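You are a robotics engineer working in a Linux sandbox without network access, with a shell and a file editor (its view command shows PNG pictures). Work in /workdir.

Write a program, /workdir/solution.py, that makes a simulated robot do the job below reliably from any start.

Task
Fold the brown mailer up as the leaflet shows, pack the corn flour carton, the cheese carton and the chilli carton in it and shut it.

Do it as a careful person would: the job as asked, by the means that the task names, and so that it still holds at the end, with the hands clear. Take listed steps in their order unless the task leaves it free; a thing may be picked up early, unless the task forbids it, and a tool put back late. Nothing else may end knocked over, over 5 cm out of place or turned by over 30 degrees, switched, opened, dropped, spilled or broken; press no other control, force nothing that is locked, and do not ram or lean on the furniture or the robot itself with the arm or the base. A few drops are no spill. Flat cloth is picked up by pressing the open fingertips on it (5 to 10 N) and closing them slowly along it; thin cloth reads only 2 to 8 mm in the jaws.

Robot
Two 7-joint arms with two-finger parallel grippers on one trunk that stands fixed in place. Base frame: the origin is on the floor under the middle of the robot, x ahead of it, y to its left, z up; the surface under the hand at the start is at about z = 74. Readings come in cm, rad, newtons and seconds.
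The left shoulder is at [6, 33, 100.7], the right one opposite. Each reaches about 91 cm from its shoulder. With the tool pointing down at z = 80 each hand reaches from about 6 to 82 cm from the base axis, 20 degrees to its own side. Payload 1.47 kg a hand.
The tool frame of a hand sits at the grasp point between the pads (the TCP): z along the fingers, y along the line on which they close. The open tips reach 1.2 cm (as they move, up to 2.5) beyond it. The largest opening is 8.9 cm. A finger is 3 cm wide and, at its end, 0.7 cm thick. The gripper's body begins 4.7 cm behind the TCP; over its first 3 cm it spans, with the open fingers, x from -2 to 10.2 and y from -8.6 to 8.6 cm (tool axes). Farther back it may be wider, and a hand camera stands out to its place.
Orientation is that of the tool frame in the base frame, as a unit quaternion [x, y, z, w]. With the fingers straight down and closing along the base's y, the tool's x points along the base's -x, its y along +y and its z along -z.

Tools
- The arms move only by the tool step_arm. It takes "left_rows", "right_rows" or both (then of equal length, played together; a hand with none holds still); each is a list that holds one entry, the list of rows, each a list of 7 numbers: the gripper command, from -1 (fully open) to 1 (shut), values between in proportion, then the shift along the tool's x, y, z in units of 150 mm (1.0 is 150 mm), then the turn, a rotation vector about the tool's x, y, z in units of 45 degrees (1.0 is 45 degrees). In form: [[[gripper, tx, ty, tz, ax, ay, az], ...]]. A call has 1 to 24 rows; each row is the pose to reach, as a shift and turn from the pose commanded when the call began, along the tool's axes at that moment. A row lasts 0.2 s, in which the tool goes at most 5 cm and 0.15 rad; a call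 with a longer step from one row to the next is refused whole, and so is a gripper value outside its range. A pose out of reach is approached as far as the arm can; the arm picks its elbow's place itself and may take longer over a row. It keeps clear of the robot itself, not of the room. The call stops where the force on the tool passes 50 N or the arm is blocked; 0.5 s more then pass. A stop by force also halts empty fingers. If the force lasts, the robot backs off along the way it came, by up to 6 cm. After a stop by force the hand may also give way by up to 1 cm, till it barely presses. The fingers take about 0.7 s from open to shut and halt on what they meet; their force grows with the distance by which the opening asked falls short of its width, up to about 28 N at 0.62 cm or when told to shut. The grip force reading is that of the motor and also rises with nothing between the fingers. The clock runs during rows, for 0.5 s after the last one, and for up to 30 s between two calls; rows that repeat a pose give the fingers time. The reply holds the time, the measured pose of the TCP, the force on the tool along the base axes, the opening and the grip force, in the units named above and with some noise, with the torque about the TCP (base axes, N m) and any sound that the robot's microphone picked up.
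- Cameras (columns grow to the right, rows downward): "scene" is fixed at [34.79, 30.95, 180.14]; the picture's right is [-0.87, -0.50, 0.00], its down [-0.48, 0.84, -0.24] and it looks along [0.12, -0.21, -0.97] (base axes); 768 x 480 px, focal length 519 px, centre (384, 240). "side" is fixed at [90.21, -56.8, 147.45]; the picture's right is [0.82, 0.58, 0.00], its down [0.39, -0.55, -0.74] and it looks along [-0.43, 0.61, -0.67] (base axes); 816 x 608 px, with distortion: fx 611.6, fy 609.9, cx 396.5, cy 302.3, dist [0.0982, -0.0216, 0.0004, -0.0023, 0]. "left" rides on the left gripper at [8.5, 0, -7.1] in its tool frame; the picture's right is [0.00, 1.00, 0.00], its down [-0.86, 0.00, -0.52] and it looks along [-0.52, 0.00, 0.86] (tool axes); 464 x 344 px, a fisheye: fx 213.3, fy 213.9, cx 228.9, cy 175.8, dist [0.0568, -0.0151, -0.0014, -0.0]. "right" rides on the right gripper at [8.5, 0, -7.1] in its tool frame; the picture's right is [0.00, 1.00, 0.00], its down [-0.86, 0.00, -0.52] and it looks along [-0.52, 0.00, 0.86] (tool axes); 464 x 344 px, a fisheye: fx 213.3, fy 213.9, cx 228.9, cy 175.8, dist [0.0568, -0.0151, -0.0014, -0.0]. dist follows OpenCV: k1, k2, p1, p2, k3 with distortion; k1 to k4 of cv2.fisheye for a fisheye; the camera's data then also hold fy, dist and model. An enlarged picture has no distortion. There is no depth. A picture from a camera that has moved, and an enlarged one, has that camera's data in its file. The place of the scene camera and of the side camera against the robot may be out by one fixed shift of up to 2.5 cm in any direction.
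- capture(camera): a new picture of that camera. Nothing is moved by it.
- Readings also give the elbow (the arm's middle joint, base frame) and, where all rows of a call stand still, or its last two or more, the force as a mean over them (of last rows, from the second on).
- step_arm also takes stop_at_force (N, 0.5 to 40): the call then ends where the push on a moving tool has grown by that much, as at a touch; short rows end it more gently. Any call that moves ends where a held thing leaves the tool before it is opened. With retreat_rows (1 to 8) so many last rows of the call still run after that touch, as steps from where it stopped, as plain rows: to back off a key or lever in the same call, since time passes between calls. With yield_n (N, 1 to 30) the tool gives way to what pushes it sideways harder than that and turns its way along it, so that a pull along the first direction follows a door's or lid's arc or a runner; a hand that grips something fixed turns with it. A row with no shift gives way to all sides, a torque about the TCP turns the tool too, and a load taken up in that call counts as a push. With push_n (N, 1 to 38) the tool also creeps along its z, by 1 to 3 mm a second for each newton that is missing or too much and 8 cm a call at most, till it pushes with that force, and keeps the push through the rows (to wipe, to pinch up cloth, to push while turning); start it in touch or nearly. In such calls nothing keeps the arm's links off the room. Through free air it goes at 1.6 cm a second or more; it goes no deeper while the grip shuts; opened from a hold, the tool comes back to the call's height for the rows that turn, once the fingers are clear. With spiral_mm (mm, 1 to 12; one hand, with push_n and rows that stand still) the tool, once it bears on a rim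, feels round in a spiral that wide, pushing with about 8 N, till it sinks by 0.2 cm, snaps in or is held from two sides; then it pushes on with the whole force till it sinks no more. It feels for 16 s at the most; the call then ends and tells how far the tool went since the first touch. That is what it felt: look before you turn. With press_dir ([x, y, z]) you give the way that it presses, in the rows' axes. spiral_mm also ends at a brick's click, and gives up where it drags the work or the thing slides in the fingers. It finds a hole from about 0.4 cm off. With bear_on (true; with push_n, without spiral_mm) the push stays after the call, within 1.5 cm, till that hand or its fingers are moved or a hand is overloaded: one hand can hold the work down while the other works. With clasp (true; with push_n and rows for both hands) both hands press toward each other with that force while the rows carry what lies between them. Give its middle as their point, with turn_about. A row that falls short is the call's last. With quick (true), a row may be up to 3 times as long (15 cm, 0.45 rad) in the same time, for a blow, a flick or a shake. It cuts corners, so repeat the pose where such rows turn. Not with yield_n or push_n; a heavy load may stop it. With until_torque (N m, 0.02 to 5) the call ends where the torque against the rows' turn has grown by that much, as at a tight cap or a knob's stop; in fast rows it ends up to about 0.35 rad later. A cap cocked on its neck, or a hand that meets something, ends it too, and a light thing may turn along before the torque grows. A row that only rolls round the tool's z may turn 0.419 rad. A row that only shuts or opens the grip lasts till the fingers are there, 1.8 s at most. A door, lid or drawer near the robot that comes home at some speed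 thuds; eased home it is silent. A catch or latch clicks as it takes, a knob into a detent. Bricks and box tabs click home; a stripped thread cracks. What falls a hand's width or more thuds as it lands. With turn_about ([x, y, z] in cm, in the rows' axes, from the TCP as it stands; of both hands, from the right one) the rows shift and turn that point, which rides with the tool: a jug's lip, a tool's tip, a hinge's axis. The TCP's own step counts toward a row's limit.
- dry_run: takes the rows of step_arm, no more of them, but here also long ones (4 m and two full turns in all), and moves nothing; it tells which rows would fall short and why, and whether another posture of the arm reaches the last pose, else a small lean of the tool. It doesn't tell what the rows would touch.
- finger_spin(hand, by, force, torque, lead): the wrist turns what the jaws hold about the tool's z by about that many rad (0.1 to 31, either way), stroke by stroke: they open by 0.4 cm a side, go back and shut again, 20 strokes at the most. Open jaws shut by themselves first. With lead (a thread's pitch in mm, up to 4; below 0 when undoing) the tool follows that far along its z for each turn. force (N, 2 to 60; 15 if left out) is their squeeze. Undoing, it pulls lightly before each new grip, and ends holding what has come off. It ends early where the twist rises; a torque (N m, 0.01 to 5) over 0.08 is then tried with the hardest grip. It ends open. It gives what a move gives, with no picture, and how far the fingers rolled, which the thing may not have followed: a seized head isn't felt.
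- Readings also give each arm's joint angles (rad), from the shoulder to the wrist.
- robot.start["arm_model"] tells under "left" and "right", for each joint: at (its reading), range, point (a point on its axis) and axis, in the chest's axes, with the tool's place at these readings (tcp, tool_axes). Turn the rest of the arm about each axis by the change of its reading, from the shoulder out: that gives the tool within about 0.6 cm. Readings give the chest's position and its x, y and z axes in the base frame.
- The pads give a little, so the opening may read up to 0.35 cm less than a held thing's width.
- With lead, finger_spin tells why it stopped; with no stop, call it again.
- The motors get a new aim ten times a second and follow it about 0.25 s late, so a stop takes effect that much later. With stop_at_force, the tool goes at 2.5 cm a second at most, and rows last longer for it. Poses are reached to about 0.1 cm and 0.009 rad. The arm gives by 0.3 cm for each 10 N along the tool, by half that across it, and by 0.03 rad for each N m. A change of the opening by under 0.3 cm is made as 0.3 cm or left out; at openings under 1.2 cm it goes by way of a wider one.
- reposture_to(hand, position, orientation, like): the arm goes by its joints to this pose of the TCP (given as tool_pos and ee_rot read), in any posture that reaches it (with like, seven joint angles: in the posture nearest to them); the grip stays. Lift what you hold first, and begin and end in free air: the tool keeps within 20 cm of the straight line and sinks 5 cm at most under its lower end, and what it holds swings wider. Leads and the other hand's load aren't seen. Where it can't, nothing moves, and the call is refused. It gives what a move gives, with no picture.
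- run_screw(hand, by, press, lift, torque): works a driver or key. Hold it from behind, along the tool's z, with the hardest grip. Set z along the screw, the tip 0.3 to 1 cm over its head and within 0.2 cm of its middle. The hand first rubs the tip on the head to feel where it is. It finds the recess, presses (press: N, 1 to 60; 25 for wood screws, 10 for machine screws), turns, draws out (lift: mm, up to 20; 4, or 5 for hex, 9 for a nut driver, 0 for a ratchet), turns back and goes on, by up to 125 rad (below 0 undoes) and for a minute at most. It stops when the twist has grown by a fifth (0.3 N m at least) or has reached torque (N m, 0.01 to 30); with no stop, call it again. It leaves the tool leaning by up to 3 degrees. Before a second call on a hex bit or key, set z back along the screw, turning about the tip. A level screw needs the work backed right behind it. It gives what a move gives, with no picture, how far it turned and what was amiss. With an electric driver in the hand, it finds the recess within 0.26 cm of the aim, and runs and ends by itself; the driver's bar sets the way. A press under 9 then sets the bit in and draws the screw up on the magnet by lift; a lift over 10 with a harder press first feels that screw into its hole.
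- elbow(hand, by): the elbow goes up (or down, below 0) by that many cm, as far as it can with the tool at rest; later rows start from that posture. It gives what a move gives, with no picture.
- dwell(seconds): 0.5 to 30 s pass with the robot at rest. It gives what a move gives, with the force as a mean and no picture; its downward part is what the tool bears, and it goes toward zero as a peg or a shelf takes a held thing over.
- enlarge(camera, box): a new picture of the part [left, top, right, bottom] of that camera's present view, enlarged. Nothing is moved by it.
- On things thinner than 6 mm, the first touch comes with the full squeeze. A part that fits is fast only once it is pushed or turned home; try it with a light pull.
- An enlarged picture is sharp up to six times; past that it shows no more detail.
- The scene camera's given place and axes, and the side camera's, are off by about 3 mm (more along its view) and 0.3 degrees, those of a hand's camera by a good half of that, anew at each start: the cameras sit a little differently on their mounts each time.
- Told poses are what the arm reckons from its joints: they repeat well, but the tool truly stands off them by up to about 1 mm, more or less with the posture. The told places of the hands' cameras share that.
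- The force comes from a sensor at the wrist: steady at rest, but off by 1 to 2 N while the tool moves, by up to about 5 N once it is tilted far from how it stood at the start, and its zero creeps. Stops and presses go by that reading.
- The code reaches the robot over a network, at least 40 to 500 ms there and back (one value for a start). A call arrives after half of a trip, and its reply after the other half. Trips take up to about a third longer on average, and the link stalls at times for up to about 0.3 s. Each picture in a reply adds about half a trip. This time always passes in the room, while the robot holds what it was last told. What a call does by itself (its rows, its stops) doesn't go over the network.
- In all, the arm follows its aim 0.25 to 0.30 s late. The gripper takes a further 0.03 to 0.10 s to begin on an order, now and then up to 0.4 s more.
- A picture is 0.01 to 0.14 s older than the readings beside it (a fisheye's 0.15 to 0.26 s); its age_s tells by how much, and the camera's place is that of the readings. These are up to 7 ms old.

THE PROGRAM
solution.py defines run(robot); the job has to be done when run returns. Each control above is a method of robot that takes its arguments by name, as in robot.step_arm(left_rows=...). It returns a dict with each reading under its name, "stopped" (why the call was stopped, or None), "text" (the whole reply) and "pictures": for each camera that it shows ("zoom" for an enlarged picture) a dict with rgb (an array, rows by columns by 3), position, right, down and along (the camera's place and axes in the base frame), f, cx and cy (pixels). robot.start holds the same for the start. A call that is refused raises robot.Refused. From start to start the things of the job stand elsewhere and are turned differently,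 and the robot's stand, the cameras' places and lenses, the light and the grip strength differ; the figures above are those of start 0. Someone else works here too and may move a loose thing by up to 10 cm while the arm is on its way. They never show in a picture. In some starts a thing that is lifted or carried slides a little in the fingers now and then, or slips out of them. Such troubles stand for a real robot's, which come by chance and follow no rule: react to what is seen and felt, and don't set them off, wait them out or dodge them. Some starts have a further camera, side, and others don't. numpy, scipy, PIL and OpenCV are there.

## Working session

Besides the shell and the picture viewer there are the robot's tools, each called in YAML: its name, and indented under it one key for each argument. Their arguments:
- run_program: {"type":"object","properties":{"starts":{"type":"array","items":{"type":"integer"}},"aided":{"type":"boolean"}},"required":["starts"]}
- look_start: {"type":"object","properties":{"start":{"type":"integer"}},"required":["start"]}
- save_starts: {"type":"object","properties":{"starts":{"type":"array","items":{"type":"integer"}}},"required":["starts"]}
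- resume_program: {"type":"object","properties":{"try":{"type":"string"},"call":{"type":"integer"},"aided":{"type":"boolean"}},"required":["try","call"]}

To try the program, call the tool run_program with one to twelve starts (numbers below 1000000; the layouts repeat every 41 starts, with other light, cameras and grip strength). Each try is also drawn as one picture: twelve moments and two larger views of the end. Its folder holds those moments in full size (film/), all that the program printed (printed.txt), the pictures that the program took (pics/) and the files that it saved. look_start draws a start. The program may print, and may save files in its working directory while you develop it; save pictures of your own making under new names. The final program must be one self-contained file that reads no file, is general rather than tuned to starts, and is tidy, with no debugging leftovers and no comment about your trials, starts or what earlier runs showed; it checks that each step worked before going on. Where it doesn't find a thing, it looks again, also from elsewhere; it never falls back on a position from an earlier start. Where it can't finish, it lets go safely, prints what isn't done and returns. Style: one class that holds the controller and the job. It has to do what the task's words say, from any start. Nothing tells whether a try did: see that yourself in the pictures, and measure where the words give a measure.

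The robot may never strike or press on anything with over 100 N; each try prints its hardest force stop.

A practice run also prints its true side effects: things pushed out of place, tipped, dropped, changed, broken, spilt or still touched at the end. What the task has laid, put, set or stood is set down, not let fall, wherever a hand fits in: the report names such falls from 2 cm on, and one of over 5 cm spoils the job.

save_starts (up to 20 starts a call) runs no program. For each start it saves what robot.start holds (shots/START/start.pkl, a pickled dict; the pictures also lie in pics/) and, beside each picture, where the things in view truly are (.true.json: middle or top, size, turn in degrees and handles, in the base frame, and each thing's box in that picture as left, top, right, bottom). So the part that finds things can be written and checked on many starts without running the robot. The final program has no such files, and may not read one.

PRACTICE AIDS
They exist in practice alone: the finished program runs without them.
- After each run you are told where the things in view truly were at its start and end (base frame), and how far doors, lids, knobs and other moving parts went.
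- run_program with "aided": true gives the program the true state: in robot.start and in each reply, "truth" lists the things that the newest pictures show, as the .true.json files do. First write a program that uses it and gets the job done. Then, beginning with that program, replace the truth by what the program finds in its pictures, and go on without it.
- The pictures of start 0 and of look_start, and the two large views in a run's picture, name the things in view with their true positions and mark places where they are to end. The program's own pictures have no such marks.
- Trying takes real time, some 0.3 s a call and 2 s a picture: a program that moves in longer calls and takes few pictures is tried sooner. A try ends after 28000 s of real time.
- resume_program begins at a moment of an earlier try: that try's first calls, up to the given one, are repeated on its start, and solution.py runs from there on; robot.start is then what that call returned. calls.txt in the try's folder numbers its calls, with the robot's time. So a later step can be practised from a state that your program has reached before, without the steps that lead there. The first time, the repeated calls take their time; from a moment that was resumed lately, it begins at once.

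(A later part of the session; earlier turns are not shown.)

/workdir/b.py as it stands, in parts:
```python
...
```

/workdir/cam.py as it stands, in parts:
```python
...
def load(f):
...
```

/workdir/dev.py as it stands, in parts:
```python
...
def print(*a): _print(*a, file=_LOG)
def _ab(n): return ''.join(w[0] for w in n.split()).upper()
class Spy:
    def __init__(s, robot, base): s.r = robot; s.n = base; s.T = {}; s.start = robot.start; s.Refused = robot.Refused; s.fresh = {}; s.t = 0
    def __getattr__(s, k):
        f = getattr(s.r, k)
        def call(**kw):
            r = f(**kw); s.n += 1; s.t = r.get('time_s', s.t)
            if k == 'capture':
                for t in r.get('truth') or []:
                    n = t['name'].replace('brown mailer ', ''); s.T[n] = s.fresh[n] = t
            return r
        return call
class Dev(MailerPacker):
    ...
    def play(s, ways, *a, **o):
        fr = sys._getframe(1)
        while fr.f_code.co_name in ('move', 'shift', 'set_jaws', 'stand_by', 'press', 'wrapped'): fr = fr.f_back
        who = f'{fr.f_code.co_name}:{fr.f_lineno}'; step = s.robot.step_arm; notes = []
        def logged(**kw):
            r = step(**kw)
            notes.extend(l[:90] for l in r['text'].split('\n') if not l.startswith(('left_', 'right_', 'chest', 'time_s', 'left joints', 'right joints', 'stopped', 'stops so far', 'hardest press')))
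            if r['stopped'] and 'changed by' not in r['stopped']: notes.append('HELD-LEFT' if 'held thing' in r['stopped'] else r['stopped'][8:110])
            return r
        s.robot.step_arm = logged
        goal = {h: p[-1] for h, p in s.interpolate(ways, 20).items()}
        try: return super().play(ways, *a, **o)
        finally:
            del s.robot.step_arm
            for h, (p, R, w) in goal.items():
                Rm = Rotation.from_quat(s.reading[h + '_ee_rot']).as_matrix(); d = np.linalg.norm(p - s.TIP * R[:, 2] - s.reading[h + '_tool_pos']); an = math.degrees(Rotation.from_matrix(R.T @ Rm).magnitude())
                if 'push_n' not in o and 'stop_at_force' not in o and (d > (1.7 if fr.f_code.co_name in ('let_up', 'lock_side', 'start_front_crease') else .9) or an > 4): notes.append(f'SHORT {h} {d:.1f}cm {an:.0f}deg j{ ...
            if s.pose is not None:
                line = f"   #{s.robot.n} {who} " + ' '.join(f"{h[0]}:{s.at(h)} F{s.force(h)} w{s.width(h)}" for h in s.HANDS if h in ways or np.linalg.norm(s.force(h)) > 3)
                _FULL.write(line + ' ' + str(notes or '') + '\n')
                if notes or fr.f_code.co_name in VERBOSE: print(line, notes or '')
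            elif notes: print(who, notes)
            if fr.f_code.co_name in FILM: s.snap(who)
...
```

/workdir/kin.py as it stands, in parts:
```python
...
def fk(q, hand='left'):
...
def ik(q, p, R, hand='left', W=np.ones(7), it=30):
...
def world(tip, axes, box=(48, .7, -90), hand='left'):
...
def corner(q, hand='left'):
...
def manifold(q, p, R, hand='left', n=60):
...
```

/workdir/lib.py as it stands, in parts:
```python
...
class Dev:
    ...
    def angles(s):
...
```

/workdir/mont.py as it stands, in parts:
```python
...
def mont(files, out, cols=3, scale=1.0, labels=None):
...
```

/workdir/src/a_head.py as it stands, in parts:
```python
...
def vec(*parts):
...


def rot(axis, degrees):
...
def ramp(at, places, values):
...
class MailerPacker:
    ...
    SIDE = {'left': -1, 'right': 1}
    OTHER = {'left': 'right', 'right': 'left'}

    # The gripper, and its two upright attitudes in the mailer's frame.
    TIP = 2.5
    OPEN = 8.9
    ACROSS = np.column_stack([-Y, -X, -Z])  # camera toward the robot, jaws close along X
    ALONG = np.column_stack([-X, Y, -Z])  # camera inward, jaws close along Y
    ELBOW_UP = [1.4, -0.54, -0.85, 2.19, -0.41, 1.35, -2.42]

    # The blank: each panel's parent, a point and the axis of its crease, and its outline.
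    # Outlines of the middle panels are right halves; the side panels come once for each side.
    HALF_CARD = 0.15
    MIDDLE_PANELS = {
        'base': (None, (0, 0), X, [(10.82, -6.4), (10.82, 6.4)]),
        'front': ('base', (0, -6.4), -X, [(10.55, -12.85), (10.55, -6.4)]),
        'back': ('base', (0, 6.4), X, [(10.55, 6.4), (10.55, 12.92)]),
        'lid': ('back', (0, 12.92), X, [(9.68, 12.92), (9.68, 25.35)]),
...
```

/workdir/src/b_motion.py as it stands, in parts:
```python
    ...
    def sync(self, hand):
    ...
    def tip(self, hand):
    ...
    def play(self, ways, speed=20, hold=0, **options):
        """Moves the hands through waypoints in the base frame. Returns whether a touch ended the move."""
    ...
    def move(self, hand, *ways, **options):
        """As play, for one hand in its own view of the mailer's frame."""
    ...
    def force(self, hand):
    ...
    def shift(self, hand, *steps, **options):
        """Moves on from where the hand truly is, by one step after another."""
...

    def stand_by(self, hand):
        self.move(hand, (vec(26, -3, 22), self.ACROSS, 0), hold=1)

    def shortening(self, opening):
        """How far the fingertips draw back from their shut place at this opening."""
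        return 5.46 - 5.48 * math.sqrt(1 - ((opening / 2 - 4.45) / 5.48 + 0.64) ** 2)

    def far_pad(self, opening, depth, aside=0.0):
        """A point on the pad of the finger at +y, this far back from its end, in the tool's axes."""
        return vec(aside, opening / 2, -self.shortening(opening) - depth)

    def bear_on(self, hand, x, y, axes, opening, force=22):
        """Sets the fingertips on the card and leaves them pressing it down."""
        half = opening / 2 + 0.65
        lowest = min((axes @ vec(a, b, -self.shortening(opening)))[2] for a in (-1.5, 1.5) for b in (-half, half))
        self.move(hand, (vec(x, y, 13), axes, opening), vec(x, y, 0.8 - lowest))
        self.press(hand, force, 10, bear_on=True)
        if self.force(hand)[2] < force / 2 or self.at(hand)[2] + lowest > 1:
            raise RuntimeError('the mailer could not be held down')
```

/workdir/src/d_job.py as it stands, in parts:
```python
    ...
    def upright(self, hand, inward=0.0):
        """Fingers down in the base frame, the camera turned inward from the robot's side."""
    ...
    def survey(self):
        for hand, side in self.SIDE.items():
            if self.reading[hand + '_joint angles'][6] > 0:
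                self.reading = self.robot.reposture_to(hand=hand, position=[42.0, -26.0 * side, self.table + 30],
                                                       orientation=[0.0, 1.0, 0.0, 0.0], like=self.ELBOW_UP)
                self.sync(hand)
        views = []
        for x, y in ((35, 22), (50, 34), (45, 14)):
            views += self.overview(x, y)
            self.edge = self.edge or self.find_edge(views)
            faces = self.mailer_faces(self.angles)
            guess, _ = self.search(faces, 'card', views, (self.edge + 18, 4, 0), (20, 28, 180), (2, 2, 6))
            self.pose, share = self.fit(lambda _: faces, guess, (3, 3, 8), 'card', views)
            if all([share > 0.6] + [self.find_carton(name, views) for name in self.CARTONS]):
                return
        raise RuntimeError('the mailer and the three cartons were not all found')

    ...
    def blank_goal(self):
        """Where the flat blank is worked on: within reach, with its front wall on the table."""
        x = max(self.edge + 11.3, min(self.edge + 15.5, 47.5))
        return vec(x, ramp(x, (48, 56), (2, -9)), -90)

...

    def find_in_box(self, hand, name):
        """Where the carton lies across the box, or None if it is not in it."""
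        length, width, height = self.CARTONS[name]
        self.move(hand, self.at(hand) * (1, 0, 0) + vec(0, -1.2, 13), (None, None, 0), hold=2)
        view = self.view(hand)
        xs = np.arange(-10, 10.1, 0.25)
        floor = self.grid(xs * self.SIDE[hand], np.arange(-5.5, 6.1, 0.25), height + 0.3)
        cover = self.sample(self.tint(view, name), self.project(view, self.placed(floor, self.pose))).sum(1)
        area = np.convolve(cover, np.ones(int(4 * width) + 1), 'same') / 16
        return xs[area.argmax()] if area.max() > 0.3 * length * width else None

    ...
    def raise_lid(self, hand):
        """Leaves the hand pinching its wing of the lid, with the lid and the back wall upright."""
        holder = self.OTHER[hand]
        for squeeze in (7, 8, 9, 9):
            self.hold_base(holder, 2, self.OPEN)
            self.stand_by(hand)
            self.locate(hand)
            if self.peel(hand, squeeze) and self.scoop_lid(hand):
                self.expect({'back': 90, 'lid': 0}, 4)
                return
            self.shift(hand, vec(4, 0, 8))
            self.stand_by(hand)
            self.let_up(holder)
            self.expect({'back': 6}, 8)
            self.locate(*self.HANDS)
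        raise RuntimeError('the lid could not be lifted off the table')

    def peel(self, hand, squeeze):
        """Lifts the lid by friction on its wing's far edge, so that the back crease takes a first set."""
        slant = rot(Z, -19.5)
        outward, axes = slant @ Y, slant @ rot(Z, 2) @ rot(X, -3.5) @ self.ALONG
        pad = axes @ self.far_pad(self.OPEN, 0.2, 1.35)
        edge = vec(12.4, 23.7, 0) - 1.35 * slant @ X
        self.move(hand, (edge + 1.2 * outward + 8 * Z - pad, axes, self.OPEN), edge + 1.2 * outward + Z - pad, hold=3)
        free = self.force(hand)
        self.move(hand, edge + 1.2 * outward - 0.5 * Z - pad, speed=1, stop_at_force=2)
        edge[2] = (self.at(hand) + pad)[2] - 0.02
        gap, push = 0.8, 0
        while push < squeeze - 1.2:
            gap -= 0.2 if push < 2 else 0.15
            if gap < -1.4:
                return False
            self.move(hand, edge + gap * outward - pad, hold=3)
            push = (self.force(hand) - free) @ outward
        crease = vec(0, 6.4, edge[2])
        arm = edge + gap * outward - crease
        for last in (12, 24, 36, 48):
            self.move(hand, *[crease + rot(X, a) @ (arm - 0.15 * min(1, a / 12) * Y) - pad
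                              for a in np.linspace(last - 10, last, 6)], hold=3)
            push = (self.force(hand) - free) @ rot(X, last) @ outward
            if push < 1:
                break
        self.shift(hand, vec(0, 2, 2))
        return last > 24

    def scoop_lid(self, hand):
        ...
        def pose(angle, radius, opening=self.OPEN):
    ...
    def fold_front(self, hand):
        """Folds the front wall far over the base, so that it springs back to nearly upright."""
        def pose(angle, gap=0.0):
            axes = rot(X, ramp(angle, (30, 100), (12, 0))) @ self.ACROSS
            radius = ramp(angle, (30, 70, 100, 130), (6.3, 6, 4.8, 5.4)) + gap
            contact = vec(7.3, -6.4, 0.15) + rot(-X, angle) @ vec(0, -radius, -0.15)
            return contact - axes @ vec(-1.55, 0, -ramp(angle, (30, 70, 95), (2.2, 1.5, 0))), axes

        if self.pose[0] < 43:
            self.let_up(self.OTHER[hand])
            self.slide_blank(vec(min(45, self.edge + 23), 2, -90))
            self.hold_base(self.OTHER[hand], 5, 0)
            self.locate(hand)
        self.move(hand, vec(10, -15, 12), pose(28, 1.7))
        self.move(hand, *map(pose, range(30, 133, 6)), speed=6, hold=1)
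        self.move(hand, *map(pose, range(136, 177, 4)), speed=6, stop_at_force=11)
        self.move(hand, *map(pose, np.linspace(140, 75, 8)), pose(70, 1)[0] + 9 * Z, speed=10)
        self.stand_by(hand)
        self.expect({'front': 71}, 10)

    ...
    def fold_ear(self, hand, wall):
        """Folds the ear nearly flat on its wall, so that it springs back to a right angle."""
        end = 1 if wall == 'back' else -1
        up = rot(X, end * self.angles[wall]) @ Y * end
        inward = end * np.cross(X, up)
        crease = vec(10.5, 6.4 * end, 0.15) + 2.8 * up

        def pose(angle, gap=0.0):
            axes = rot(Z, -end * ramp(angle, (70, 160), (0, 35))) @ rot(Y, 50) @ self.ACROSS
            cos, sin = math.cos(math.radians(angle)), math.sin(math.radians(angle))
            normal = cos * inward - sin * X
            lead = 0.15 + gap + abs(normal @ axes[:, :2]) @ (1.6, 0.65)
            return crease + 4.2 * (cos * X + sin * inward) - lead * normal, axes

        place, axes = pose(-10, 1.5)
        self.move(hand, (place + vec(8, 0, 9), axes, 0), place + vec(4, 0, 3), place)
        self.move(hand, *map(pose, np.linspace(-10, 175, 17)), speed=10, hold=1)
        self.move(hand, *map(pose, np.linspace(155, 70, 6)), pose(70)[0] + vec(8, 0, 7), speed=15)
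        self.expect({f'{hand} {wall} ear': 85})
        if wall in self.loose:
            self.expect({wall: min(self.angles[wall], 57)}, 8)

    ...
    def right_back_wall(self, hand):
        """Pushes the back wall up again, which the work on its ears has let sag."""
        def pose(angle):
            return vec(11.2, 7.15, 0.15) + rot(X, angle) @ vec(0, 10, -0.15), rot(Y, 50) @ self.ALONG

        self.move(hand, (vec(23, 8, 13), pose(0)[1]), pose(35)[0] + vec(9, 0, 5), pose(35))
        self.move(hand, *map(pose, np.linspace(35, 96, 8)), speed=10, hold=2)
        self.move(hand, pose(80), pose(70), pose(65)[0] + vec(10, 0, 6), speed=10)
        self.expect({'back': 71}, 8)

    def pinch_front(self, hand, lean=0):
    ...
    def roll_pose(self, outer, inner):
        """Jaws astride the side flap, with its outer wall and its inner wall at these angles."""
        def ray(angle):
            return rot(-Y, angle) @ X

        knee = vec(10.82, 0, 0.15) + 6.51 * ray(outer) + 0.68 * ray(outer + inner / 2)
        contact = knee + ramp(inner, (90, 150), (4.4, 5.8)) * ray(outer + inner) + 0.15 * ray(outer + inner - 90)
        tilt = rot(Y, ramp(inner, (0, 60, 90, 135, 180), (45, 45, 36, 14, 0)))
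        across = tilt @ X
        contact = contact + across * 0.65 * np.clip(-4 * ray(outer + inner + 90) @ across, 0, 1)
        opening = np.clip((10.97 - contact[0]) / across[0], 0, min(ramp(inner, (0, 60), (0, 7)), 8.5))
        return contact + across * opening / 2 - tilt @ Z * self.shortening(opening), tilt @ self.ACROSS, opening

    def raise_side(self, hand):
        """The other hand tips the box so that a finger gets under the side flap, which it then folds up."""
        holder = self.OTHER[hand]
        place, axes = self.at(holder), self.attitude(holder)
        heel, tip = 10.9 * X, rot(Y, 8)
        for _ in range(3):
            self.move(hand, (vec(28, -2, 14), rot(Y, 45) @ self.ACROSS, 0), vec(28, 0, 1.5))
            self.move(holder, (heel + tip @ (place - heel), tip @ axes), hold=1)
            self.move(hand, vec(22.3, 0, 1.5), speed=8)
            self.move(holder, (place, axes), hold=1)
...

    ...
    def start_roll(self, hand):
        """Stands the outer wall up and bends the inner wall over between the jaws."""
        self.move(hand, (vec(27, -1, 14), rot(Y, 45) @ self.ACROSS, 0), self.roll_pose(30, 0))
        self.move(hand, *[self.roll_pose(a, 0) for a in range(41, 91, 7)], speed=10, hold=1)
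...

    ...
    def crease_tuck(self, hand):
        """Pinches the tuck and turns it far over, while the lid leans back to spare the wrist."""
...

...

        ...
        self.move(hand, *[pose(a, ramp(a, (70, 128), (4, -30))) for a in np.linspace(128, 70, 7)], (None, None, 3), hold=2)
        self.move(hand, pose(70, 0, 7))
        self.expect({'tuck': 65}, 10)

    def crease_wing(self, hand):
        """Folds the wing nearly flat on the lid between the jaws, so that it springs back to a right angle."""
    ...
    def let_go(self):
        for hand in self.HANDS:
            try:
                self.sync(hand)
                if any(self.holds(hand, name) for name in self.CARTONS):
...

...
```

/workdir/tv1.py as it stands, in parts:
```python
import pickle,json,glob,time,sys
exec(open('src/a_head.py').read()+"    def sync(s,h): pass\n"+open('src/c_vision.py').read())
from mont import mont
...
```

```bash
cd /workdir && python3 - <<'EOF'
def sub(path, old, new):
    s = open(path).read(); assert s.count(old) == 1, (path, old[:50], s.count(old)); open(path, 'w').write(s.replace(old, new))
sub('src/b_motion.py', '''        self.move(hand, (vec(26, -3, 22), self.ACROSS, 0), hold=1)
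''', '''        """Takes the hand beside the mailer, where its camera overlooks it."""
        self.move(hand, (vec(26, -3, 22), self.ACROSS, 0), hold=1)
        if self.untwist(hand):
            self.move(hand, (vec(26, -3, 22), self.ACROSS, 0), hold=1)
        if self.reading[hand + '_elbow'][2] < self.ELBOW_HEIGHT - 3:
            self.reading = self.robot.elbow(hand=hand, by=self.ELBOW_HEIGHT - self.reading[hand + '_elbow'][2])

    def untwist(self, hand):
        """Brings a flipped or wound-up wrist back to its usual posture, high over the table."""
        bend, roll = self.reading[hand + '_joint angles'][5:]
        if bend > 0 > roll:
            return False
        self.play({hand: [vec(*self.tip(hand)[:2], self.table + 34)]})
        self.reading = self.robot.reposture_to(hand=hand, position=[40.0, -30.0 * self.SIDE[hand], self.table + 36],
                                               orientation=[0.0, 1.0, 0.0, 0.0], like=self.ELBOW_UP)
        self.sync(hand)
        return True
''')
sub('src/a_head.py', '''    ELBOW_UP = [1.4, -0.54, -0.85, 2.19, -0.41, 1.35, -2.42]
''', '''    ELBOW_UP = [1.06, -0.39, -0.8, 2.25, -0.3, 1.19, -2.73]
    ELBOW_HEIGHT = 128.0
''')
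sub('src/d_job.py', '''        for hand, side in self.SIDE.items():
            if self.reading[hand + '_joint angles'][6] > 0:
                self.reading = self.robot.reposture_to(hand=hand, position=[42.0, -26.0 * side, self.table + 30],
                                                       orientation=[0.0, 1.0, 0.0, 0.0], like=self.ELBOW_UP)
                self.sync(hand)
''', '''        for hand in self.HANDS:
            self.untwist(hand)
''')
sub('src/d_job.py', "ramp(x, (48, 56), (2, -9))", "ramp(x, (51, 56), (-3, -9))")
sub('src/d_job.py', "self.edge + 23), 2, -90)", "self.edge + 23), -3, -90)")
sub('src/d_job.py', '''        return contact + across * opening / 2 - tilt @ Z * self.shortening(opening), tilt @ self.ACROSS, opening
''', '''        axes = tilt @ rot(Z, ramp(outer, (35, 83), (-35, 0))) @ self.ACROSS
        return contact + across * opening / 2 - tilt @ Z * self.shortening(opening), axes, opening
''')
sub('src/d_job.py', "(vec(28, -2, 14), rot(Y, 45) @ self.ACROSS, 0), vec(28, 0, 1.5))", "(vec(28, -2, 14), *self.roll_pose(0, 0)[1:]), vec(28, 0, 1.5))")
sub('src/d_job.py', "(vec(27, -1, 14), rot(Y, 45) @ self.ACROSS, 0), self.roll_pose(30, 0))", "(vec(27, -1, 14), *self.roll_pose(0, 0)[1:]), self.roll_pose(30, 0))")
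# regulated peel
sub('src/d_job.py', "for squeeze in (7, 8, 9, 9):", "for squeeze in (7.2, 8, 8.5, 9):")
sub('src/d_job.py', "        while push < squeeze - 1.2:\n            gap -= 0.2 if push < 2 else 0.15\n", "        while push < squeeze:\n            gap -= 0.2 if push < 2 else 0.12\n")
sub('src/d_job.py', '''        for last in (12, 24, 36, 48):
            self.move(hand, *[crease + rot(X, a) @ (arm - 0.15 * min(1, a / 12) * Y) - pad
                              for a in np.linspace(last - 10, last, 6)], hold=3)
            push = (self.force(hand) - free) @ rot(X, last) @ outward
            if push < 1:
                break
        self.shift(hand, vec(0, 2, 2))
        return last > 24
''', '''        for last in range(8, 49, 8):
            tighten = np.clip((squeeze - push) / 15 + (0.12 if last < 30 else -0.1), 0, 0.15)
            self.move(hand, *[crease + rot(X, last - 8 + 8 * k) @ (arm - k * tighten * Y) - pad
                              for k in (0.25, 0.5, 0.75, 1)], hold=3)
            arm = arm - tighten * Y
            push = (self.force(hand) - free) @ rot(X, last) @ outward
            if push < 1.5:
                break
        self.shift(hand, vec(0, 2, 2))
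        return last == 48
''')
sub('dev.py', '''                _FULL.write(line + ' ' + str(notes or '') + '\\n')
''', '''                far = {h: corner(s, h) for h in ways}
                if far.get('left', 0) > 62: notes.append(f"ELBOW {far['left']:.0f}")
                _FULL.write(line + ' ' + str(notes or '') + ' | ' + ' '.join(f"{h[0]}{far[h]:.0f}{np.array(s.reading[h + '_joint angles'])}" for h in ways) + '\\n')
''')
sub('dev.py', '''class Spy:''', '''def corner(s, hand):
    m = s.robot.start['arm_model'][hand] if 'arm_model' in s.robot.start else None
    if m is None: return abs(s.reading[hand + '_elbow'][1]) + 6
    q = s.reading[hand + '_joint angles']; R = np.eye(3); t = np.zeros(3)
    for k in range(4):
        p = np.array(m['point'][k]); r = Rotation.from_rotvec(np.array(m['axis'][k]) * (q[k] - m['at'][k])).as_matrix(); t = t + R @ (p - r @ p); R = R @ r
    return abs((R @ (np.array(m['point'][4]) + 34.25 * np.array(m['axis'][4])) + t)[1])
class Spy:''')
sub('dev.py', '''    def find_in_box(s''', '''    def untwist(s, hand):
        j = np.array(s.reading[hand + '_joint angles']); r = super().untwist(hand)
        if r: print('  UNTWIST', hand, j, np.array(s.reading[hand + '_joint angles']))
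        return r
    def find_in_box(s''')
EOF
cat > x2.py <<'EOF'
def _steps(s):
    def test(pose):
        s.pose = pose; s.table = 75.5; s.pinches_card = lambda h: True
        for h in s.HANDS: s.stand_by(h)
        for h in s.HANDS:
            s.angles.update(front=72, back=70)
            for wall in ('front', 'back'): s.fold_ear(h, wall); s.stand_by(h)
            s.right_back_wall(h)
            s.move(h, (vec(28, -2, 14), *s.roll_pose(0, 0)[1:]), vec(28, 0, 1.5)); s.move(h, vec(22.3, 0, 1.5))
            s.move(h, *[s.roll_pose(a, 0) for a in range(20, 98, 14)]); s.move(h, *[s.roll_pose(a, 0) for a in range(84, 35, -24)], vec(27, 0, 14)); s.stand_by(h)
            s.start_roll(h); s.move(h, *[s.roll_pose(90, a) for a in range(70, 161, 30)]); s.move(h, (vec(9.9, 0.3, 1.9), rot(X, 24) @ s.ACROSS, 2.2)); s.shift(h, vec(0, -2, 9)); s.stand_by(h)
            if h == 'right': s.crease_tuck(h)
            s.crease_wing(h)
    return [('a', lambda: test(vec(45, -3, -87))), ('b', lambda: test(vec(52, -3, -92)))]
Dev.steps = _steps
EOF
./b.py extra=x2.py
```

```text
(no output)
```

run_program:
  starts: [12]
  aided: true

```text
start 12: the program ran to its end; ended at 375 s after 132 calls; force stops 0; side effects: none; picture: runs/054_start12/film.png
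truly, at the start (base frame, cm): brown mailer middle [47.6, -5.0, 74.1], turned -103.0 degrees; corn flour carton middle [51.3, 31.9, 75.0], turned 40.0 degrees; brown mailer inside top [47.9, -5.1, 74.3], turned -103.0 degrees; cheese carton middle [46.0, -37.6, 74.9], turned -8.0 degrees; chilli carton middle [75.0, -25.9, 74.9], turned 178.0 degrees; brown mailer right inner wall middle [42.7, -25.7, 74.1], turned to 0.0 degrees (shut 90.0, open 0.0); brown mailer right wall top middle [43.5, -22.2, 74.1], turned to 0.0 degrees (shut 90.0, open 0.0); brown mailer right back ear middle [53.8, -20.2, 74.1], turned to 0.0 degrees (shut 90.0, open 0.0); brown mailer right outer wall middle [44.3, -18.8, 74.1], turned to 0.0 degrees (shut 90.0, open 0.0); brown mailer right lid wing middle [63.5, -21.3, 74.1], turned to 0.0 degrees (shut 90.0, open 0.0); brown mailer right front ear middle [35.2, -15.9, 74.1], turned to -0.0 degrees (shut 90.0, open 0.0); brown mailer left front ear middle [41.4, 10.2, 74.1], turned to -0.0 degrees (shut 90.0, open 0.0); brown mailer back wall middle [57.0, -7.2, 74.1], turned to -0.0 degrees (shut 90.0, open 0.0); brown mailer front wall middle [38.2, -2.8, 74.1], turned to 0.0 degrees (shut 90.0, open 0.0); brown mailer left outer wall middle [50.8, 8.7, 74.1], turned to 0.0 degrees (shut 90.0, open 0.0); brown mailer lid middle [66.2, -9.4, 74.1], turned to -0.0 degrees (shut 90.0, open 0.0)
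truly, at the end (base frame, cm): brown mailer middle [47.6, -5.0, 74.1], turned -103.0 degrees; corn flour carton middle [51.3, 31.9, 75.0], turned 40.0 degrees; brown mailer inside top [47.9, -5.1, 74.3], turned -103.0 degrees; cheese carton middle [46.0, -37.6, 74.9], turned -8.0 degrees; chilli carton middle [75.0, -25.9, 74.9], turned 178.0 degrees; brown mailer right inner wall middle [42.7, -25.7, 74.1], turned to 0.0 degrees (shut 90.0, open 0.0); brown mailer right wall top middle [43.5, -22.2, 74.1], turned to 0.0 degrees (shut 90.0, open 0.0); brown mailer left inner wall middle [52.4, 15.6, 74.1], turned to 0.0 degrees (shut 90.0, open 0.0); brown mailer right back ear middle [53.8, -20.2, 74.1], turned to 0.0 degrees (shut 90.0, open 0.0); brown mailer right outer wall middle [44.3, -18.8, 74.1], turned to 0.0 degrees (shut 90.0, open 0.0); brown mailer left wall top middle [51.6, 12.2, 74.1], turned to 0.0 degrees (shut 90.0, open 0.0); brown mailer left outer wall middle [50.8, 8.7, 74.1], turned to 0.0 degrees (shut 90.0, open 0.0); brown mailer left front ear middle [41.4, 10.2, 74.1], turned to -0.0 degrees (shut 90.0, open 0.0); brown mailer right lid wing middle [63.5, -21.3, 74.1], turned to 0.0 degrees (shut 90.0, open 0.0); brown mailer right front ear middle [35.2, -15.9, 74.1], turned to -0.0 degrees (shut 90.0, open 0.0); brown mailer left back ear middle [59.9, 5.8, 74.1], turned to 0.0 degrees (shut 90.0, open 0.0)
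truly, parts that move: brown mailer right inner wall turns from 90 (shut) to 0 (open) degrees: 0 at the start, 0 to 0 on the way, 0 at the end; brown mailer right wall top turns from 90 (shut) to 0 (open) degrees: 0 at the start, 0 to 0 on the way, 0 at the end; brown mailer right back ear turns from 90 (shut) to 0 (open) degrees: 0 at the start, 0 to 0 on the way, 0 at the end; brown mailer right outer wall turns from 90 (shut) to 0 (open) degrees: 0 at the start, 0 to 0 on the way, 0 at the end; brown mailer right lid wing turns from 90 (shut) to 0 (open) degrees: 0 at the start, 0 to 0 on the way, 0 at the end; brown mailer right front ear turns from 90 (shut) to 0 (open) degrees: -0 at the start, -0 to -0 on the way, -0 at the end; brown mailer left front ear turns from 90 (shut) to 0 (open) degrees: -0 at the start, -0 to -0 on the way, -0 at the end; brown mailer back wall turns from 90 (shut) to 0 (open) degrees: -0 at the start, -0 to -0 on the way, -0 at the end
```

```bash
cd /workdir && cut -c1-200 runs/054_start12/log.txt; sed -E 's/ F\[[^]]*\] w[0-9.]+//; s/ +/ /g' runs/054_start12/full.txt | cut -c1-110 | head -64
```

```text
0 a #0 t=0 real=0
   #5 fold_ear:824 l:[21.  -3.9 10.9] F[-0.   0.3 -0.2] w0.0 ['ELBOW 67']
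   #10 fold_ear:824 l:[21.  4. 11.] F[-0.4 -0.   0.3] w0.0 ['ELBOW 66']
  edge None [ 45.  -3. -87.] {}
1 b #66 t=196 real=157
   #69 fold_ear:822 l:[25.5 -3.8 20.8] F[ 0.   0.5 -0.1] w0.0 ['left hand out of reach, approached as far as the arm can: row 1 (row 1: joint 1, 7 at its ', 'SHORT left 23.5cm 45deg j[ 3.   0.1 -2.9  
   #71 fold_ear:823 l:[25.2 -3.9 20.4] F[-0.1  0.4 -0.2] w0.0 ['left hand out of reach, approached as far as the arm can: row 1 (row 1: joint 1, 7 at its ', 'left hand out of reach, approached as far 
   #72 fold_ear:824 l:[25.  -3.9 20.3] F[-0.2  0.2 -0.2] w0.0 ['left hand out of reach, approached as far as the arm can: row 1 (row 1: joint 1, 7 at its ', 'SHORT left 10.5cm 44deg j[ 3.   0.1 -2.9  
   #74 fold_ear:822 l:[25.6 -1.4 20.6] F[ 0.2 -0.  -0.1] w0.0 ['left hand out of reach, approached as far as the arm can: row 1 (row 1: joint 7 at its end', 'SHORT left 25.5cm 44deg j[ 3.   0.  -2.8  
   #76 fold_ear:823 l:[25.  -1.2 20. ] F[ 0.2  0.5 -0.4] w0.0 ['left hand out of reach, approached as far as the arm can: row 1 (row 1: joint 1, 7 at its ', 'left hand out of reach, approached as far 
   #77 fold_ear:824 l:[21.  4. 11.] F[-0.4 -0.3 -0.2] w0.0 ['ELBOW 63']
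   #82 test:1221 l:[28.   0.   1.5] F[-0.3  0.1  0.2] w0.0 ['ELBOW 64']
   #85 test:1222 l:[27.  0. 14.] F[-0.4  0.2 -0.3] w0.0 ['ELBOW 63']
DONE #132 t=375 real=300
 #1 test:1216 l:[26. -3. 22.] | l37[ 0.5 -0.4 -0.2 2.3 -0.1 1.2 -2.7]
 #2 test:1216 r:[26. -3. 22.] | r16[ 1.2 -0.6 -0.9 2.3 -0.5 1.3 -2.6]
 #3 fold_ear:822 l:[ 14.1 -11. 1.6] | l59[ 1.7 -1. -2. 2.9 -0.6 0. -2.8]
 #4 fold_ear:823 l:[ 6.4 -5.6 3.4] | l57[ 2.2 -1.4 -1.8 2.2 -0.7 0.9 -2.9]
 #5 fold_ear:824 l:[21. -3.9 10.9] ['ELBOW 67'] | l67[ 1.4 -1.3 -1.6 2.7 -0.7 0.7 -2.6]
 #6 test:1219 l:[26. -3. 22.] | l53[ 1.5 -0.8 -0.9 2.3 -0.6 1.4 -2.3]
 #8 fold_ear:822 l:[14.1 11. 1.4] | l60[ 2.1 -1.3 -1.9 2.1 -0.7 0.5 -2.7]
 #9 fold_ear:823 l:[6.4 5.7 3.4] | l36[ 2.7 -0.7 -2.3 2.6 -0.2 -0.6 -2.1]
 #10 fold_ear:824 l:[21. 4. 11.] ['ELBOW 66'] | l66[ 1.6 -1.3 -1.6 2.4 -0.6 0.7 -2.7]
 #11 test:1219 l:[26. -3. 22.] | l53[ 1.5 -0.7 -0.9 2.3 -0.6 1.4 -2.3]
 #13 right_back_wall:851 l:[11.2 15.4 5.8] | l16[ 0.8 0.7 -0.9 1.9 1.6 1.4 -2.3]
 #14 right_back_wall:852 l:[11.2 6.3 10.1] | l21[ 1.1 0.4 -1. 2.2 1.4 1.2 -2.3]
 #15 right_back_wall:853 l:[21.2 11.5 15.1] | l23[ 0.9 0.4 -1.1 2. 1.3 1.4 -2.3]
 #16 test:1221 l:[28. -0. 1.5] | l58[ 1.6 -0.7 -1.9 2.6 0.1 0.5 -2.9]
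 #17 test:1221 l:[22.3 -0. 1.5] | l58[ 1.7 -0.8 -1.9 2.6 0. 0.4 -2.7]
 #18 test:1222 l:[11.4 -0. 11.2] | l55[ 1.8 -0.9 -1.6 2.6 -0.3 0.4 -2.7]
 #19 test:1222 l:[27. 0. 14.] | l60[ 1.3 -0.9 -1.4 2.5 -0.1 0.8 -2.5]
 #20 test:1222 l:[26. -3. 22.] | l48[ 1.2 -0.6 -0.8 2.3 -0.4 1.3 -2.4]
 #21 start_roll:925 l:[21.3 -0. 5.3] | l58[ 1.6 -0.8 -1.7 2.6 -0.1 0.5 -2.5]
 #22 start_roll:926 l:[11.4 -0. 11.2] | l55[ 1.8 -0.9 -1.6 2.6 -0.3 0.4 -2.7]
 #23 start_roll:927 l:[ 8.6 -0. 7.2] | l52[ 2. -0.9 -1.8 2.5 -0.3 0.2 -2.7]
 #24 test:1223 l:[ 9.5 -0. 1.2] | l32[ 2.8 -0.4 -2.2 2.3 -0.4 0.6 -2.2]
 #25 test:1223 l:[9.9 0.3 1.9] | l28[ 2.9 -0.3 -2.3 2.4 -1.2 0.5 -1.4]
 #26 test:1223 l:[10. -1.7 10.9] | l23[ 2.8 0.2 -2.1 2.6 -0.2 0.4 -2.2]
 #27 test:1223 l:[26. -3. 22.] | l25[ 2.8 0.5 -2.6 2.3 0.3 1.2 -3. ]
 #28 crease_wing:1009 l:[13.3 8.8 12.9] | l42[ 2.5 -0.5 -2.5 2.2 1.2 1.1 -2.4]
 #29 crease_wing:1010 l:[ 5.8 6. 12.9] | l38[ 2.6 -0.4 -2.4 2.2 1.4 1. -2.5]
 #30 crease_wing:1011 l:[20.3 5.1 15.9] | l41[ 2.3 -0.3 -2.5 2.3 1.2 1.3 -2.5]
 #31 crease_wing:1012 l:[26. -3. 22.] | l24[ 2.7 0.5 -2.5 2.3 0.3 1.2 -3.1]
 #32 fold_ear:822 r:[ 14.1 -11. 1.6] | r14[ 1.3 -1.4 -1.9 2.7 -1. 0.7 -2.7]
 #33 fold_ear:823 r:[ 6.4 -5.6 3.4] | r2[ 2. -1.6 -1.7 2.2 -0.8 1.2 -3. ]
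 #34 fold_ear:824 r:[21. -3.9 10.9] | r26[ 1.3 -1.5 -1.6 2.5 -0.7 1.1 -2.7]
 #35 test:1219 r:[26. -3. 22.] | r11[ 1.5 -0.9 -1. 2.2 -0.7 1.5 -2.4]
 #37 fold_ear:822 r:[14.1 11. 1.4] | r15[ 2. -1.5 -1.8 2. -0.7 0.8 -2.8]
 #38 fold_ear:823 r:[6.4 5.7 3.4] | r14[ 2.5 -0.7 -2.4 2.6 -0.8 -0.5 -1.9]
 #39 fold_ear:824 r:[21. 4. 11.] | r26[ 1.6 -1.5 -1.6 2.2 -0.7 1.1 -2.8]
 #40 test:1219 r:[26. -3. 22.] | r11[ 1.5 -0.9 -1. 2.2 -0.7 1.5 -2.5]
 #42 right_back_wall:851 r:[11.2 15.4 5.8] | r44[ 0.7 0.8 -0.9 1.8 1.5 1.5 -2.4]
 #43 right_back_wall:852 r:[11.2 6.3 10.1] | r42[ 0.9 0.5 -1. 2.1 1.3 1.4 -2.4]
 #44 right_back_wall:853 r:[21.2 11.5 15.1] | r59[ 0.6 0.6 -1. 1.8 1.2 1.7 -2.4]
 #45 test:1221 r:[28. 0. 1.5] | r35[-1.5 0.9 1.2 2.3 -0.2 0.8 -2.8]
 #46 test:1221 r:[22.3 0. 1.5] | r26[-1.5 0.9 1.2 2.4 -0.2 0.7 -2.7]
 #47 test:1222 r:[11.4 0. 11.2] | r10[-1.4 1.1 1.6 2.5 -0.4 0.7 -2.8]
 #48 test:1222 r:[27. -0. 14.] | r36[-1.8 1. 1.6 2.3 -0.2 1. -2.5]
 #49 test:1222 r:[26. -3. 22.] | r14[-1.8 0.7 2.2 2.2 -0.6 1.4 -2.6]
 #50 start_roll:925 r:[21.3 0. 5.3] | r25[-1.6 1. 1.4 2.4 -0.3 0.7 -2.5]
 #51 start_roll:926 r:[11.4 0. 11.2] | r11[-1.4 1.1 1.6 2.5 -0.5 0.7 -2.8]
 #52 start_roll:927 r:[8.6 0. 7.2] | r7[-1.3 1. 1.4 2.5 -0.5 0.5 -2.8]
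 #53 test:1223 r:[9.5 0. 1.2] | r3[-0.7 0.5 1.2 2.3 -0.6 0.6 -2.3]
 #54 test:1223 r:[9.9 0.3 1.9] | r11[-0.4 0.2 0.8 2.5 -1.3 0.3 -1.6]
 #55 test:1223 r:[10. -1.7 10.9] | r11[-0.1 -0.3 0.6 2.7 -0.1 0.3 -2.5]
 #56 test:1223 r:[26. -3. 22.] | r26[ 0.2 -0.3 -0.1 2.3 -0. 1.2 -3.1]
 #57 crease_tuck:988 r:[ 5. 6.4 22.3] | r25[ 0.2 0.1 -0.1 2.1 1.1 1.2 -2.1]
 #58 crease_tuck:989 r:[ 5. 6.4 22.3] | r25[ 0.2 0.1 -0.1 2.1 1.1 1.2 -2.1]
 #59 crease_tuck:992 r:[ 5. 9.4 17. ] | r6[-1.2 1.7 1.1 2.5 -1. -0.4 -2.7]
 #60 crease_tuck:993 r:[ 5. 2.5 20. ] | r3[-1.3 1.2 1.4 2.8 -0.5 -0.5 -2.3]
 #61 crease_tuck:994 r:[10.7 -0.4 21.6] | r6[-1.7 1.2 1.4 2.9 -1.1 -0.2 -1.8]
 #62 crease_wing:1009 r:[13.3 8.8 12.9] | r19[-1.3 1.6 1.4 2.1 -0.4 0.9 -1.4]
 #63 crease_wing:1010 r:[ 5.8 6. 12.9] | r7[-1.3 1.5 1.4 2.2 -0.4 0.6 -1.4]
 #64 crease_wing:1011 r:[20.3 5.1 15.9] | r30[-1.5 1.5 1.5 2.1 -0.3 1. -1.5]
 #65 crease_wing:1012 r:[26. -3. 22.] | r8[-1.4 1.1 2.1 2.2 -0.9 1.7 -2.3]
 #67 test:1216 l:[26. -3. 22.] | l29[ 2.6 0.1 -2.4 2. 0.1 1.2 -3. ]
 #68 test:1216 r:[26. -3. 22.] | r20[-1.9 0.4 2.1 2.1 -0.3 1.2 -2.7]
 #69 fold_ear:822 l:[25.5 -3.8 20.8] ['left hand out of reach, approached as far as the arm can: row 1 (row 1:
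```

```bash
cd /workdir && cat > ortho.py <<'EOF'
import json, sys, numpy as np, cv2
from mont import mont
def proj(j, P):
    r = (P - j['position']) @ np.column_stack([j['right'], j['down'], j['along']]); x = r[..., :2] / np.maximum(r[..., 2:], 1e-3); d = j.get('dist')
    if j.get('model') == 'fisheye':
        rad = np.hypot(r[..., 0], r[..., 1]) + 1e-9; a = np.arctan2(rad, r[..., 2]); x = r[..., :2] * (a * np.polyval([*d[::-1], 1], a * a) / rad)[..., None]
    elif d: q = np.minimum((x * x).sum(-1, keepdims=True), 1.5); x = x * (1 + d[0] * q + d[1] * q * q)
    return np.float32(x * (j['f'], j.get('fy', j['f'])) + (j['cx'], j['cy']))
def ortho(f, S=2):
    xs = np.arange(115, 5, -1 / S); ys = np.arange(95, -95, -1 / S); P = np.stack(np.meshgrid(xs, ys, [74], indexing='ij'), -1)[:, :, 0]
    im = cv2.remap(cv2.imread(f + '.png'), proj(json.load(open(f + '.json')), P), None, cv2.INTER_LINEAR)
    for y in range(-80, 81, 20): cv2.line(im, ((95 - y) * S, 0), ((95 - y) * S, 999), (0, 255, 0) if y else (0, 0, 255), 1)
    for x in range(20, 101, 20): cv2.line(im, (0, (115 - x) * S), (999, (115 - x) * S), (0, 255, 0), 1)
    return im
if __name__ == '__main__':
    L = sys.argv[1:]; mont([ortho(f'shots/{a.split(":")[0]}/pics/000_{a.split(":")[1]}') for a in L], '/tmp/m.png', 4, 1, L)
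EOF
python3 ortho.py 12:side 12:scene 3:scene 18:scene 14:scene 1:scene 2:scene 6:scene 9:scene 4:scene 0:scene 13:scene
```

```text
(no output)
```

View /tmp/m.png

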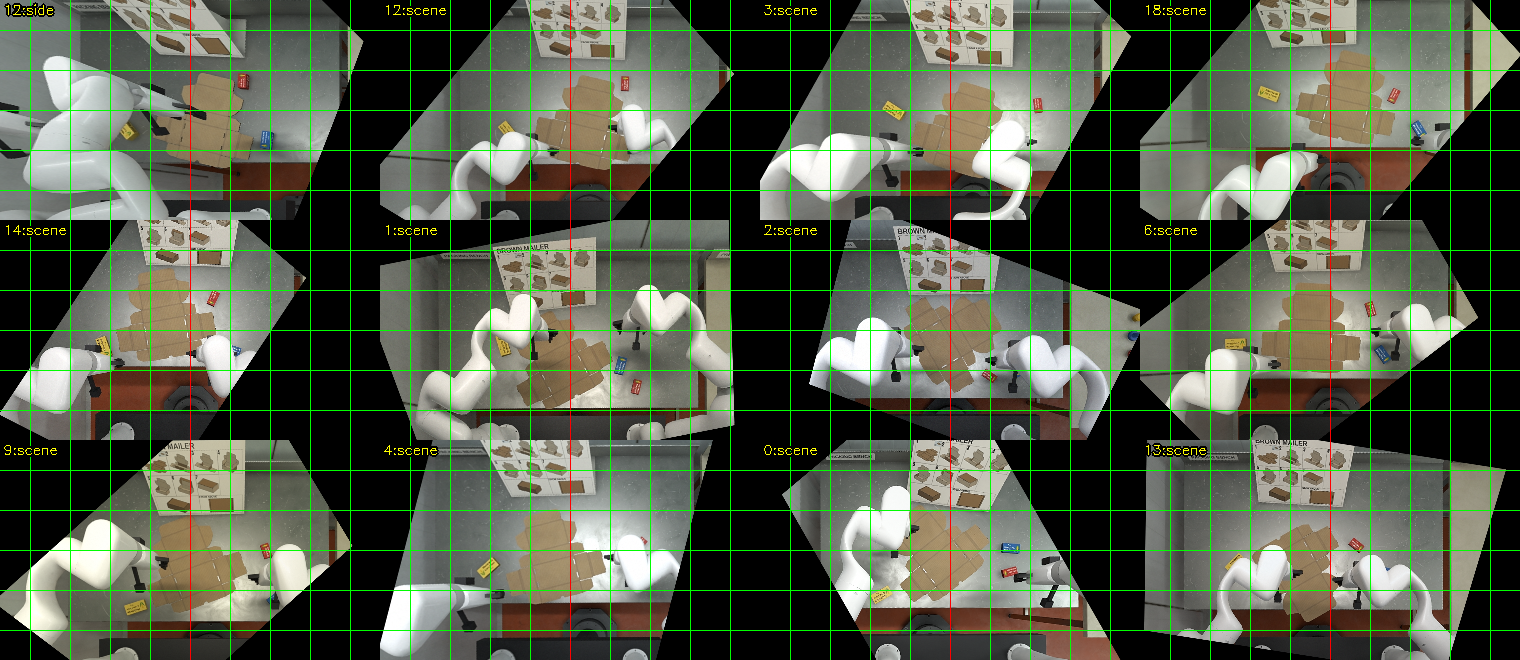

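```bash
cd /workdir && python3 - <<'EOF'
from kin import *
np.set_printoptions(precision=1, suppress=True, linewidth=200)
like=np.array([1.25,-.6,-.85,2.25,-.45,1.3,-2.55])
for box in ((45,-3,-87),(52,-3,-92),(52,3,-88),(36,-3,-90),(36,3,-90)):
    p,R=world((26,-3,22),ACROSS,box); M=manifold(like,p,R,n=15); g=M[np.linalg.norm(M-like,axis=1).argmin()]; print(box,g.round(2).tolist(),corner(g))
p,R=world((26,-3,22),ACROSS,(45,-3,-87)); M=manifold(like,p,R,n=15); g=M[np.linalg.norm(M-like,axis=1).argmin()]
for q in ([1.5,-.8,-.9,2.3,-.6,1.4,-2.3],[.2,-.3,-.1,2.3,0,1.2,-3.1],[2.8,.5,-2.6,2.3,.3,1.2,-3],[-1.8,.7,2.2,2.2,-.6,1.4,-2.6],[.9,.3,-.9,2.3,.2,1.2,-3],[2,-.2,-1.8,2.3,-.2,1.2,-2.7],[3,-.3,-2.6,1.8,-3.1,-1.3,.3]):
    q=ik(q,p,R,it=100); D=[]
    for k in np.linspace(0,1,21):
        a,b,_,_=fk(q+k*(g-q)); D.append(np.r_[a-p,np.degrees(Ro.from_matrix(b@R.T).magnitude())])
    D=np.array(D); print(q,'min',D.min(0)[:3],'max',D.max(0))
EOF
```

```text
(45, -3, -87) [1.25, -0.58, -0.81, 2.34, -0.43, 1.25, -2.42] [  9.2  47.7 133.9]
(52, -3, -92) [1.39, -0.18, -1.11, 2.07, -0.18, 1.16, -2.81] [ 13.5  36.9 136.9]
(52, 3, -88) [1.35, -0.42, -1.11, 2.15, -0.4, 1.21, -2.68] [ 11.9  45.3 135.1]
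(36, -3, -90) [1.14, -0.83, -0.61, 2.54, -0.45, 1.35, -2.34] [  4.4  52.4 130.5]
(36, 3, -90) [1.03, -0.95, -0.65, 2.56, -0.52, 1.43, -2.46] [  0.9  55.3 127.9]
[ 1.5 -0.8 -1.   2.3 -0.6  1.4 -2.3] min [-0.1 -0.   0. ] max [0.  0.1 0.3 0.3]
[ 0.2 -0.4  0.   2.4  0.   1.2 -2.8] min [-0.3 -0.  -0. ] max [0.  0.4 2.2 2.5]
[ 2.8  0.5 -2.6  2.4  0.3  1.2 -3. ] min [ -4.4  -1.1 -12.9] max [ 0.   2.1  0.  24.9]
[-1.8  0.7  2.3  2.3 -0.5  1.3 -2.3] min [ -3.9  -1.1 -14.8] max [ 0.7  4.6  1.1 35.4]
[ 1.1 -0.5 -0.7  2.4 -0.3  1.2 -2.5] min [-0. -0.  0.] max [0.  0.  0.1 0.1]
[ 2.4  0.6 -2.3  2.3  0.5  1.3 -3.2] min [ -5.   -0.6 -12.2] max [ 0.   2.6  0.  26.9]
[ 3.  -0.1 -2.6  1.8 -3.2 -1.2  0.4] min [ -0.  -20.3  -2.4] max [21.1  0.   6.5 59.4]
```

```bash
cd /workdir && python3 - <<'EOF'
def sub(path, old, new):
    s = open(path).read(); assert s.count(old) == 1, (path, old[:50], s.count(old)); open(path, 'w').write(s.replace(old, new))
s = open('src/b_motion.py').read()
a = s.index('    def stand_by'); b = s.index('    def shortening')
s = s[:a] + '''    def stand_by(self, hand):
        """Takes the hand beside the mailer, where its camera overlooks it, and the arm to its usual posture."""
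        post = vec(26, -3, 22), self.ACROSS, 0
        self.move(hand, post, hold=1)
        if self.untwist(hand):
            self.move(hand, post, hold=1)
        elif self.drift(hand)[:3].max() > 0.45:
            self.reposture(hand, self.tcp[hand], self.axes[hand])

    def drift(self, hand):
        return abs(vec(*self.reading[hand + '_joint angles']) - self.POSTURE)

    def reposture(self, hand, tcp, axes):
        try:
            self.reading = self.robot.reposture_to(hand=hand, position=tcp.tolist(), like=self.POSTURE,
                                                   orientation=Rotation.from_matrix(axes).as_quat().tolist())
        except self.robot.Refused:
            return
        self.sync(hand)

    def untwist(self, hand):
        """Unwinds an arm whose joints have strayed far; the tool swings wide then, so it goes high up first."""
        if self.drift(hand).max() < 1.3:
            return False
        high = vec(38, -30 * self.SIDE[hand], self.table + 41)
        self.play({hand: [high]})
        self.reposture(hand, high - 6 * Z, self.upright(hand))
        return True

''' + s[b:]
open('src/b_motion.py', 'w').write(s)
sub('src/a_head.py', '''    ELBOW_UP = [1.06, -0.39, -0.8, 2.25, -0.3, 1.19, -2.73]
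    ELBOW_HEIGHT = 128.0
''', '''    POSTURE = [1.25, -0.6, -0.85, 2.25, -0.45, 1.3, -2.55]  # elbow up and a little outward
''')
sub('src/d_job.py', "pose(70)[0] + vec(8, 0, 7), speed=15)", "pose(70)[0] + vec(4, 0, 5), speed=15)")
sub('src/d_job.py', '''pose(65)[0] + vec(10, 0, 6), speed=10)
''', '''pose(65)[0] + vec(10, 0, 6), speed=10)
        self.stand_by(hand)
''')
sub('src/d_job.py', '''        self.move(hand, pose(70, 0, 7))
''', '''        self.move(hand, pose(70, 0, 7))
        self.stand_by(hand)
''')
sub('dev.py', "34.25 * np.array(m['axis'][4])) + t)[1])", "34.25 * np.array(m['axis'][4]) * np.sign(np.dot(np.subtract(m['point'][3], m['point'][4]), m['axis'][4]))) + t)[1])")
sub('dev.py', '''    def find_in_box(s''', '''    def reposture(s, hand, *a):
        j = np.array(s.reading[hand + '_joint angles']); n = s.robot.n; super().reposture(hand, *a)
        _FULL.write(f"   #{s.robot.n} REPOSTURE {hand} {j} -> {np.array(s.reading[hand + '_joint angles'])}\\n")
        if s.robot.n == n: print('  REPOSTURE REFUSED', hand, j)
    def find_in_box(s''')
EOF
./b.py snap=15 cams=scene,side v=peel
```

```text
(no output)
```

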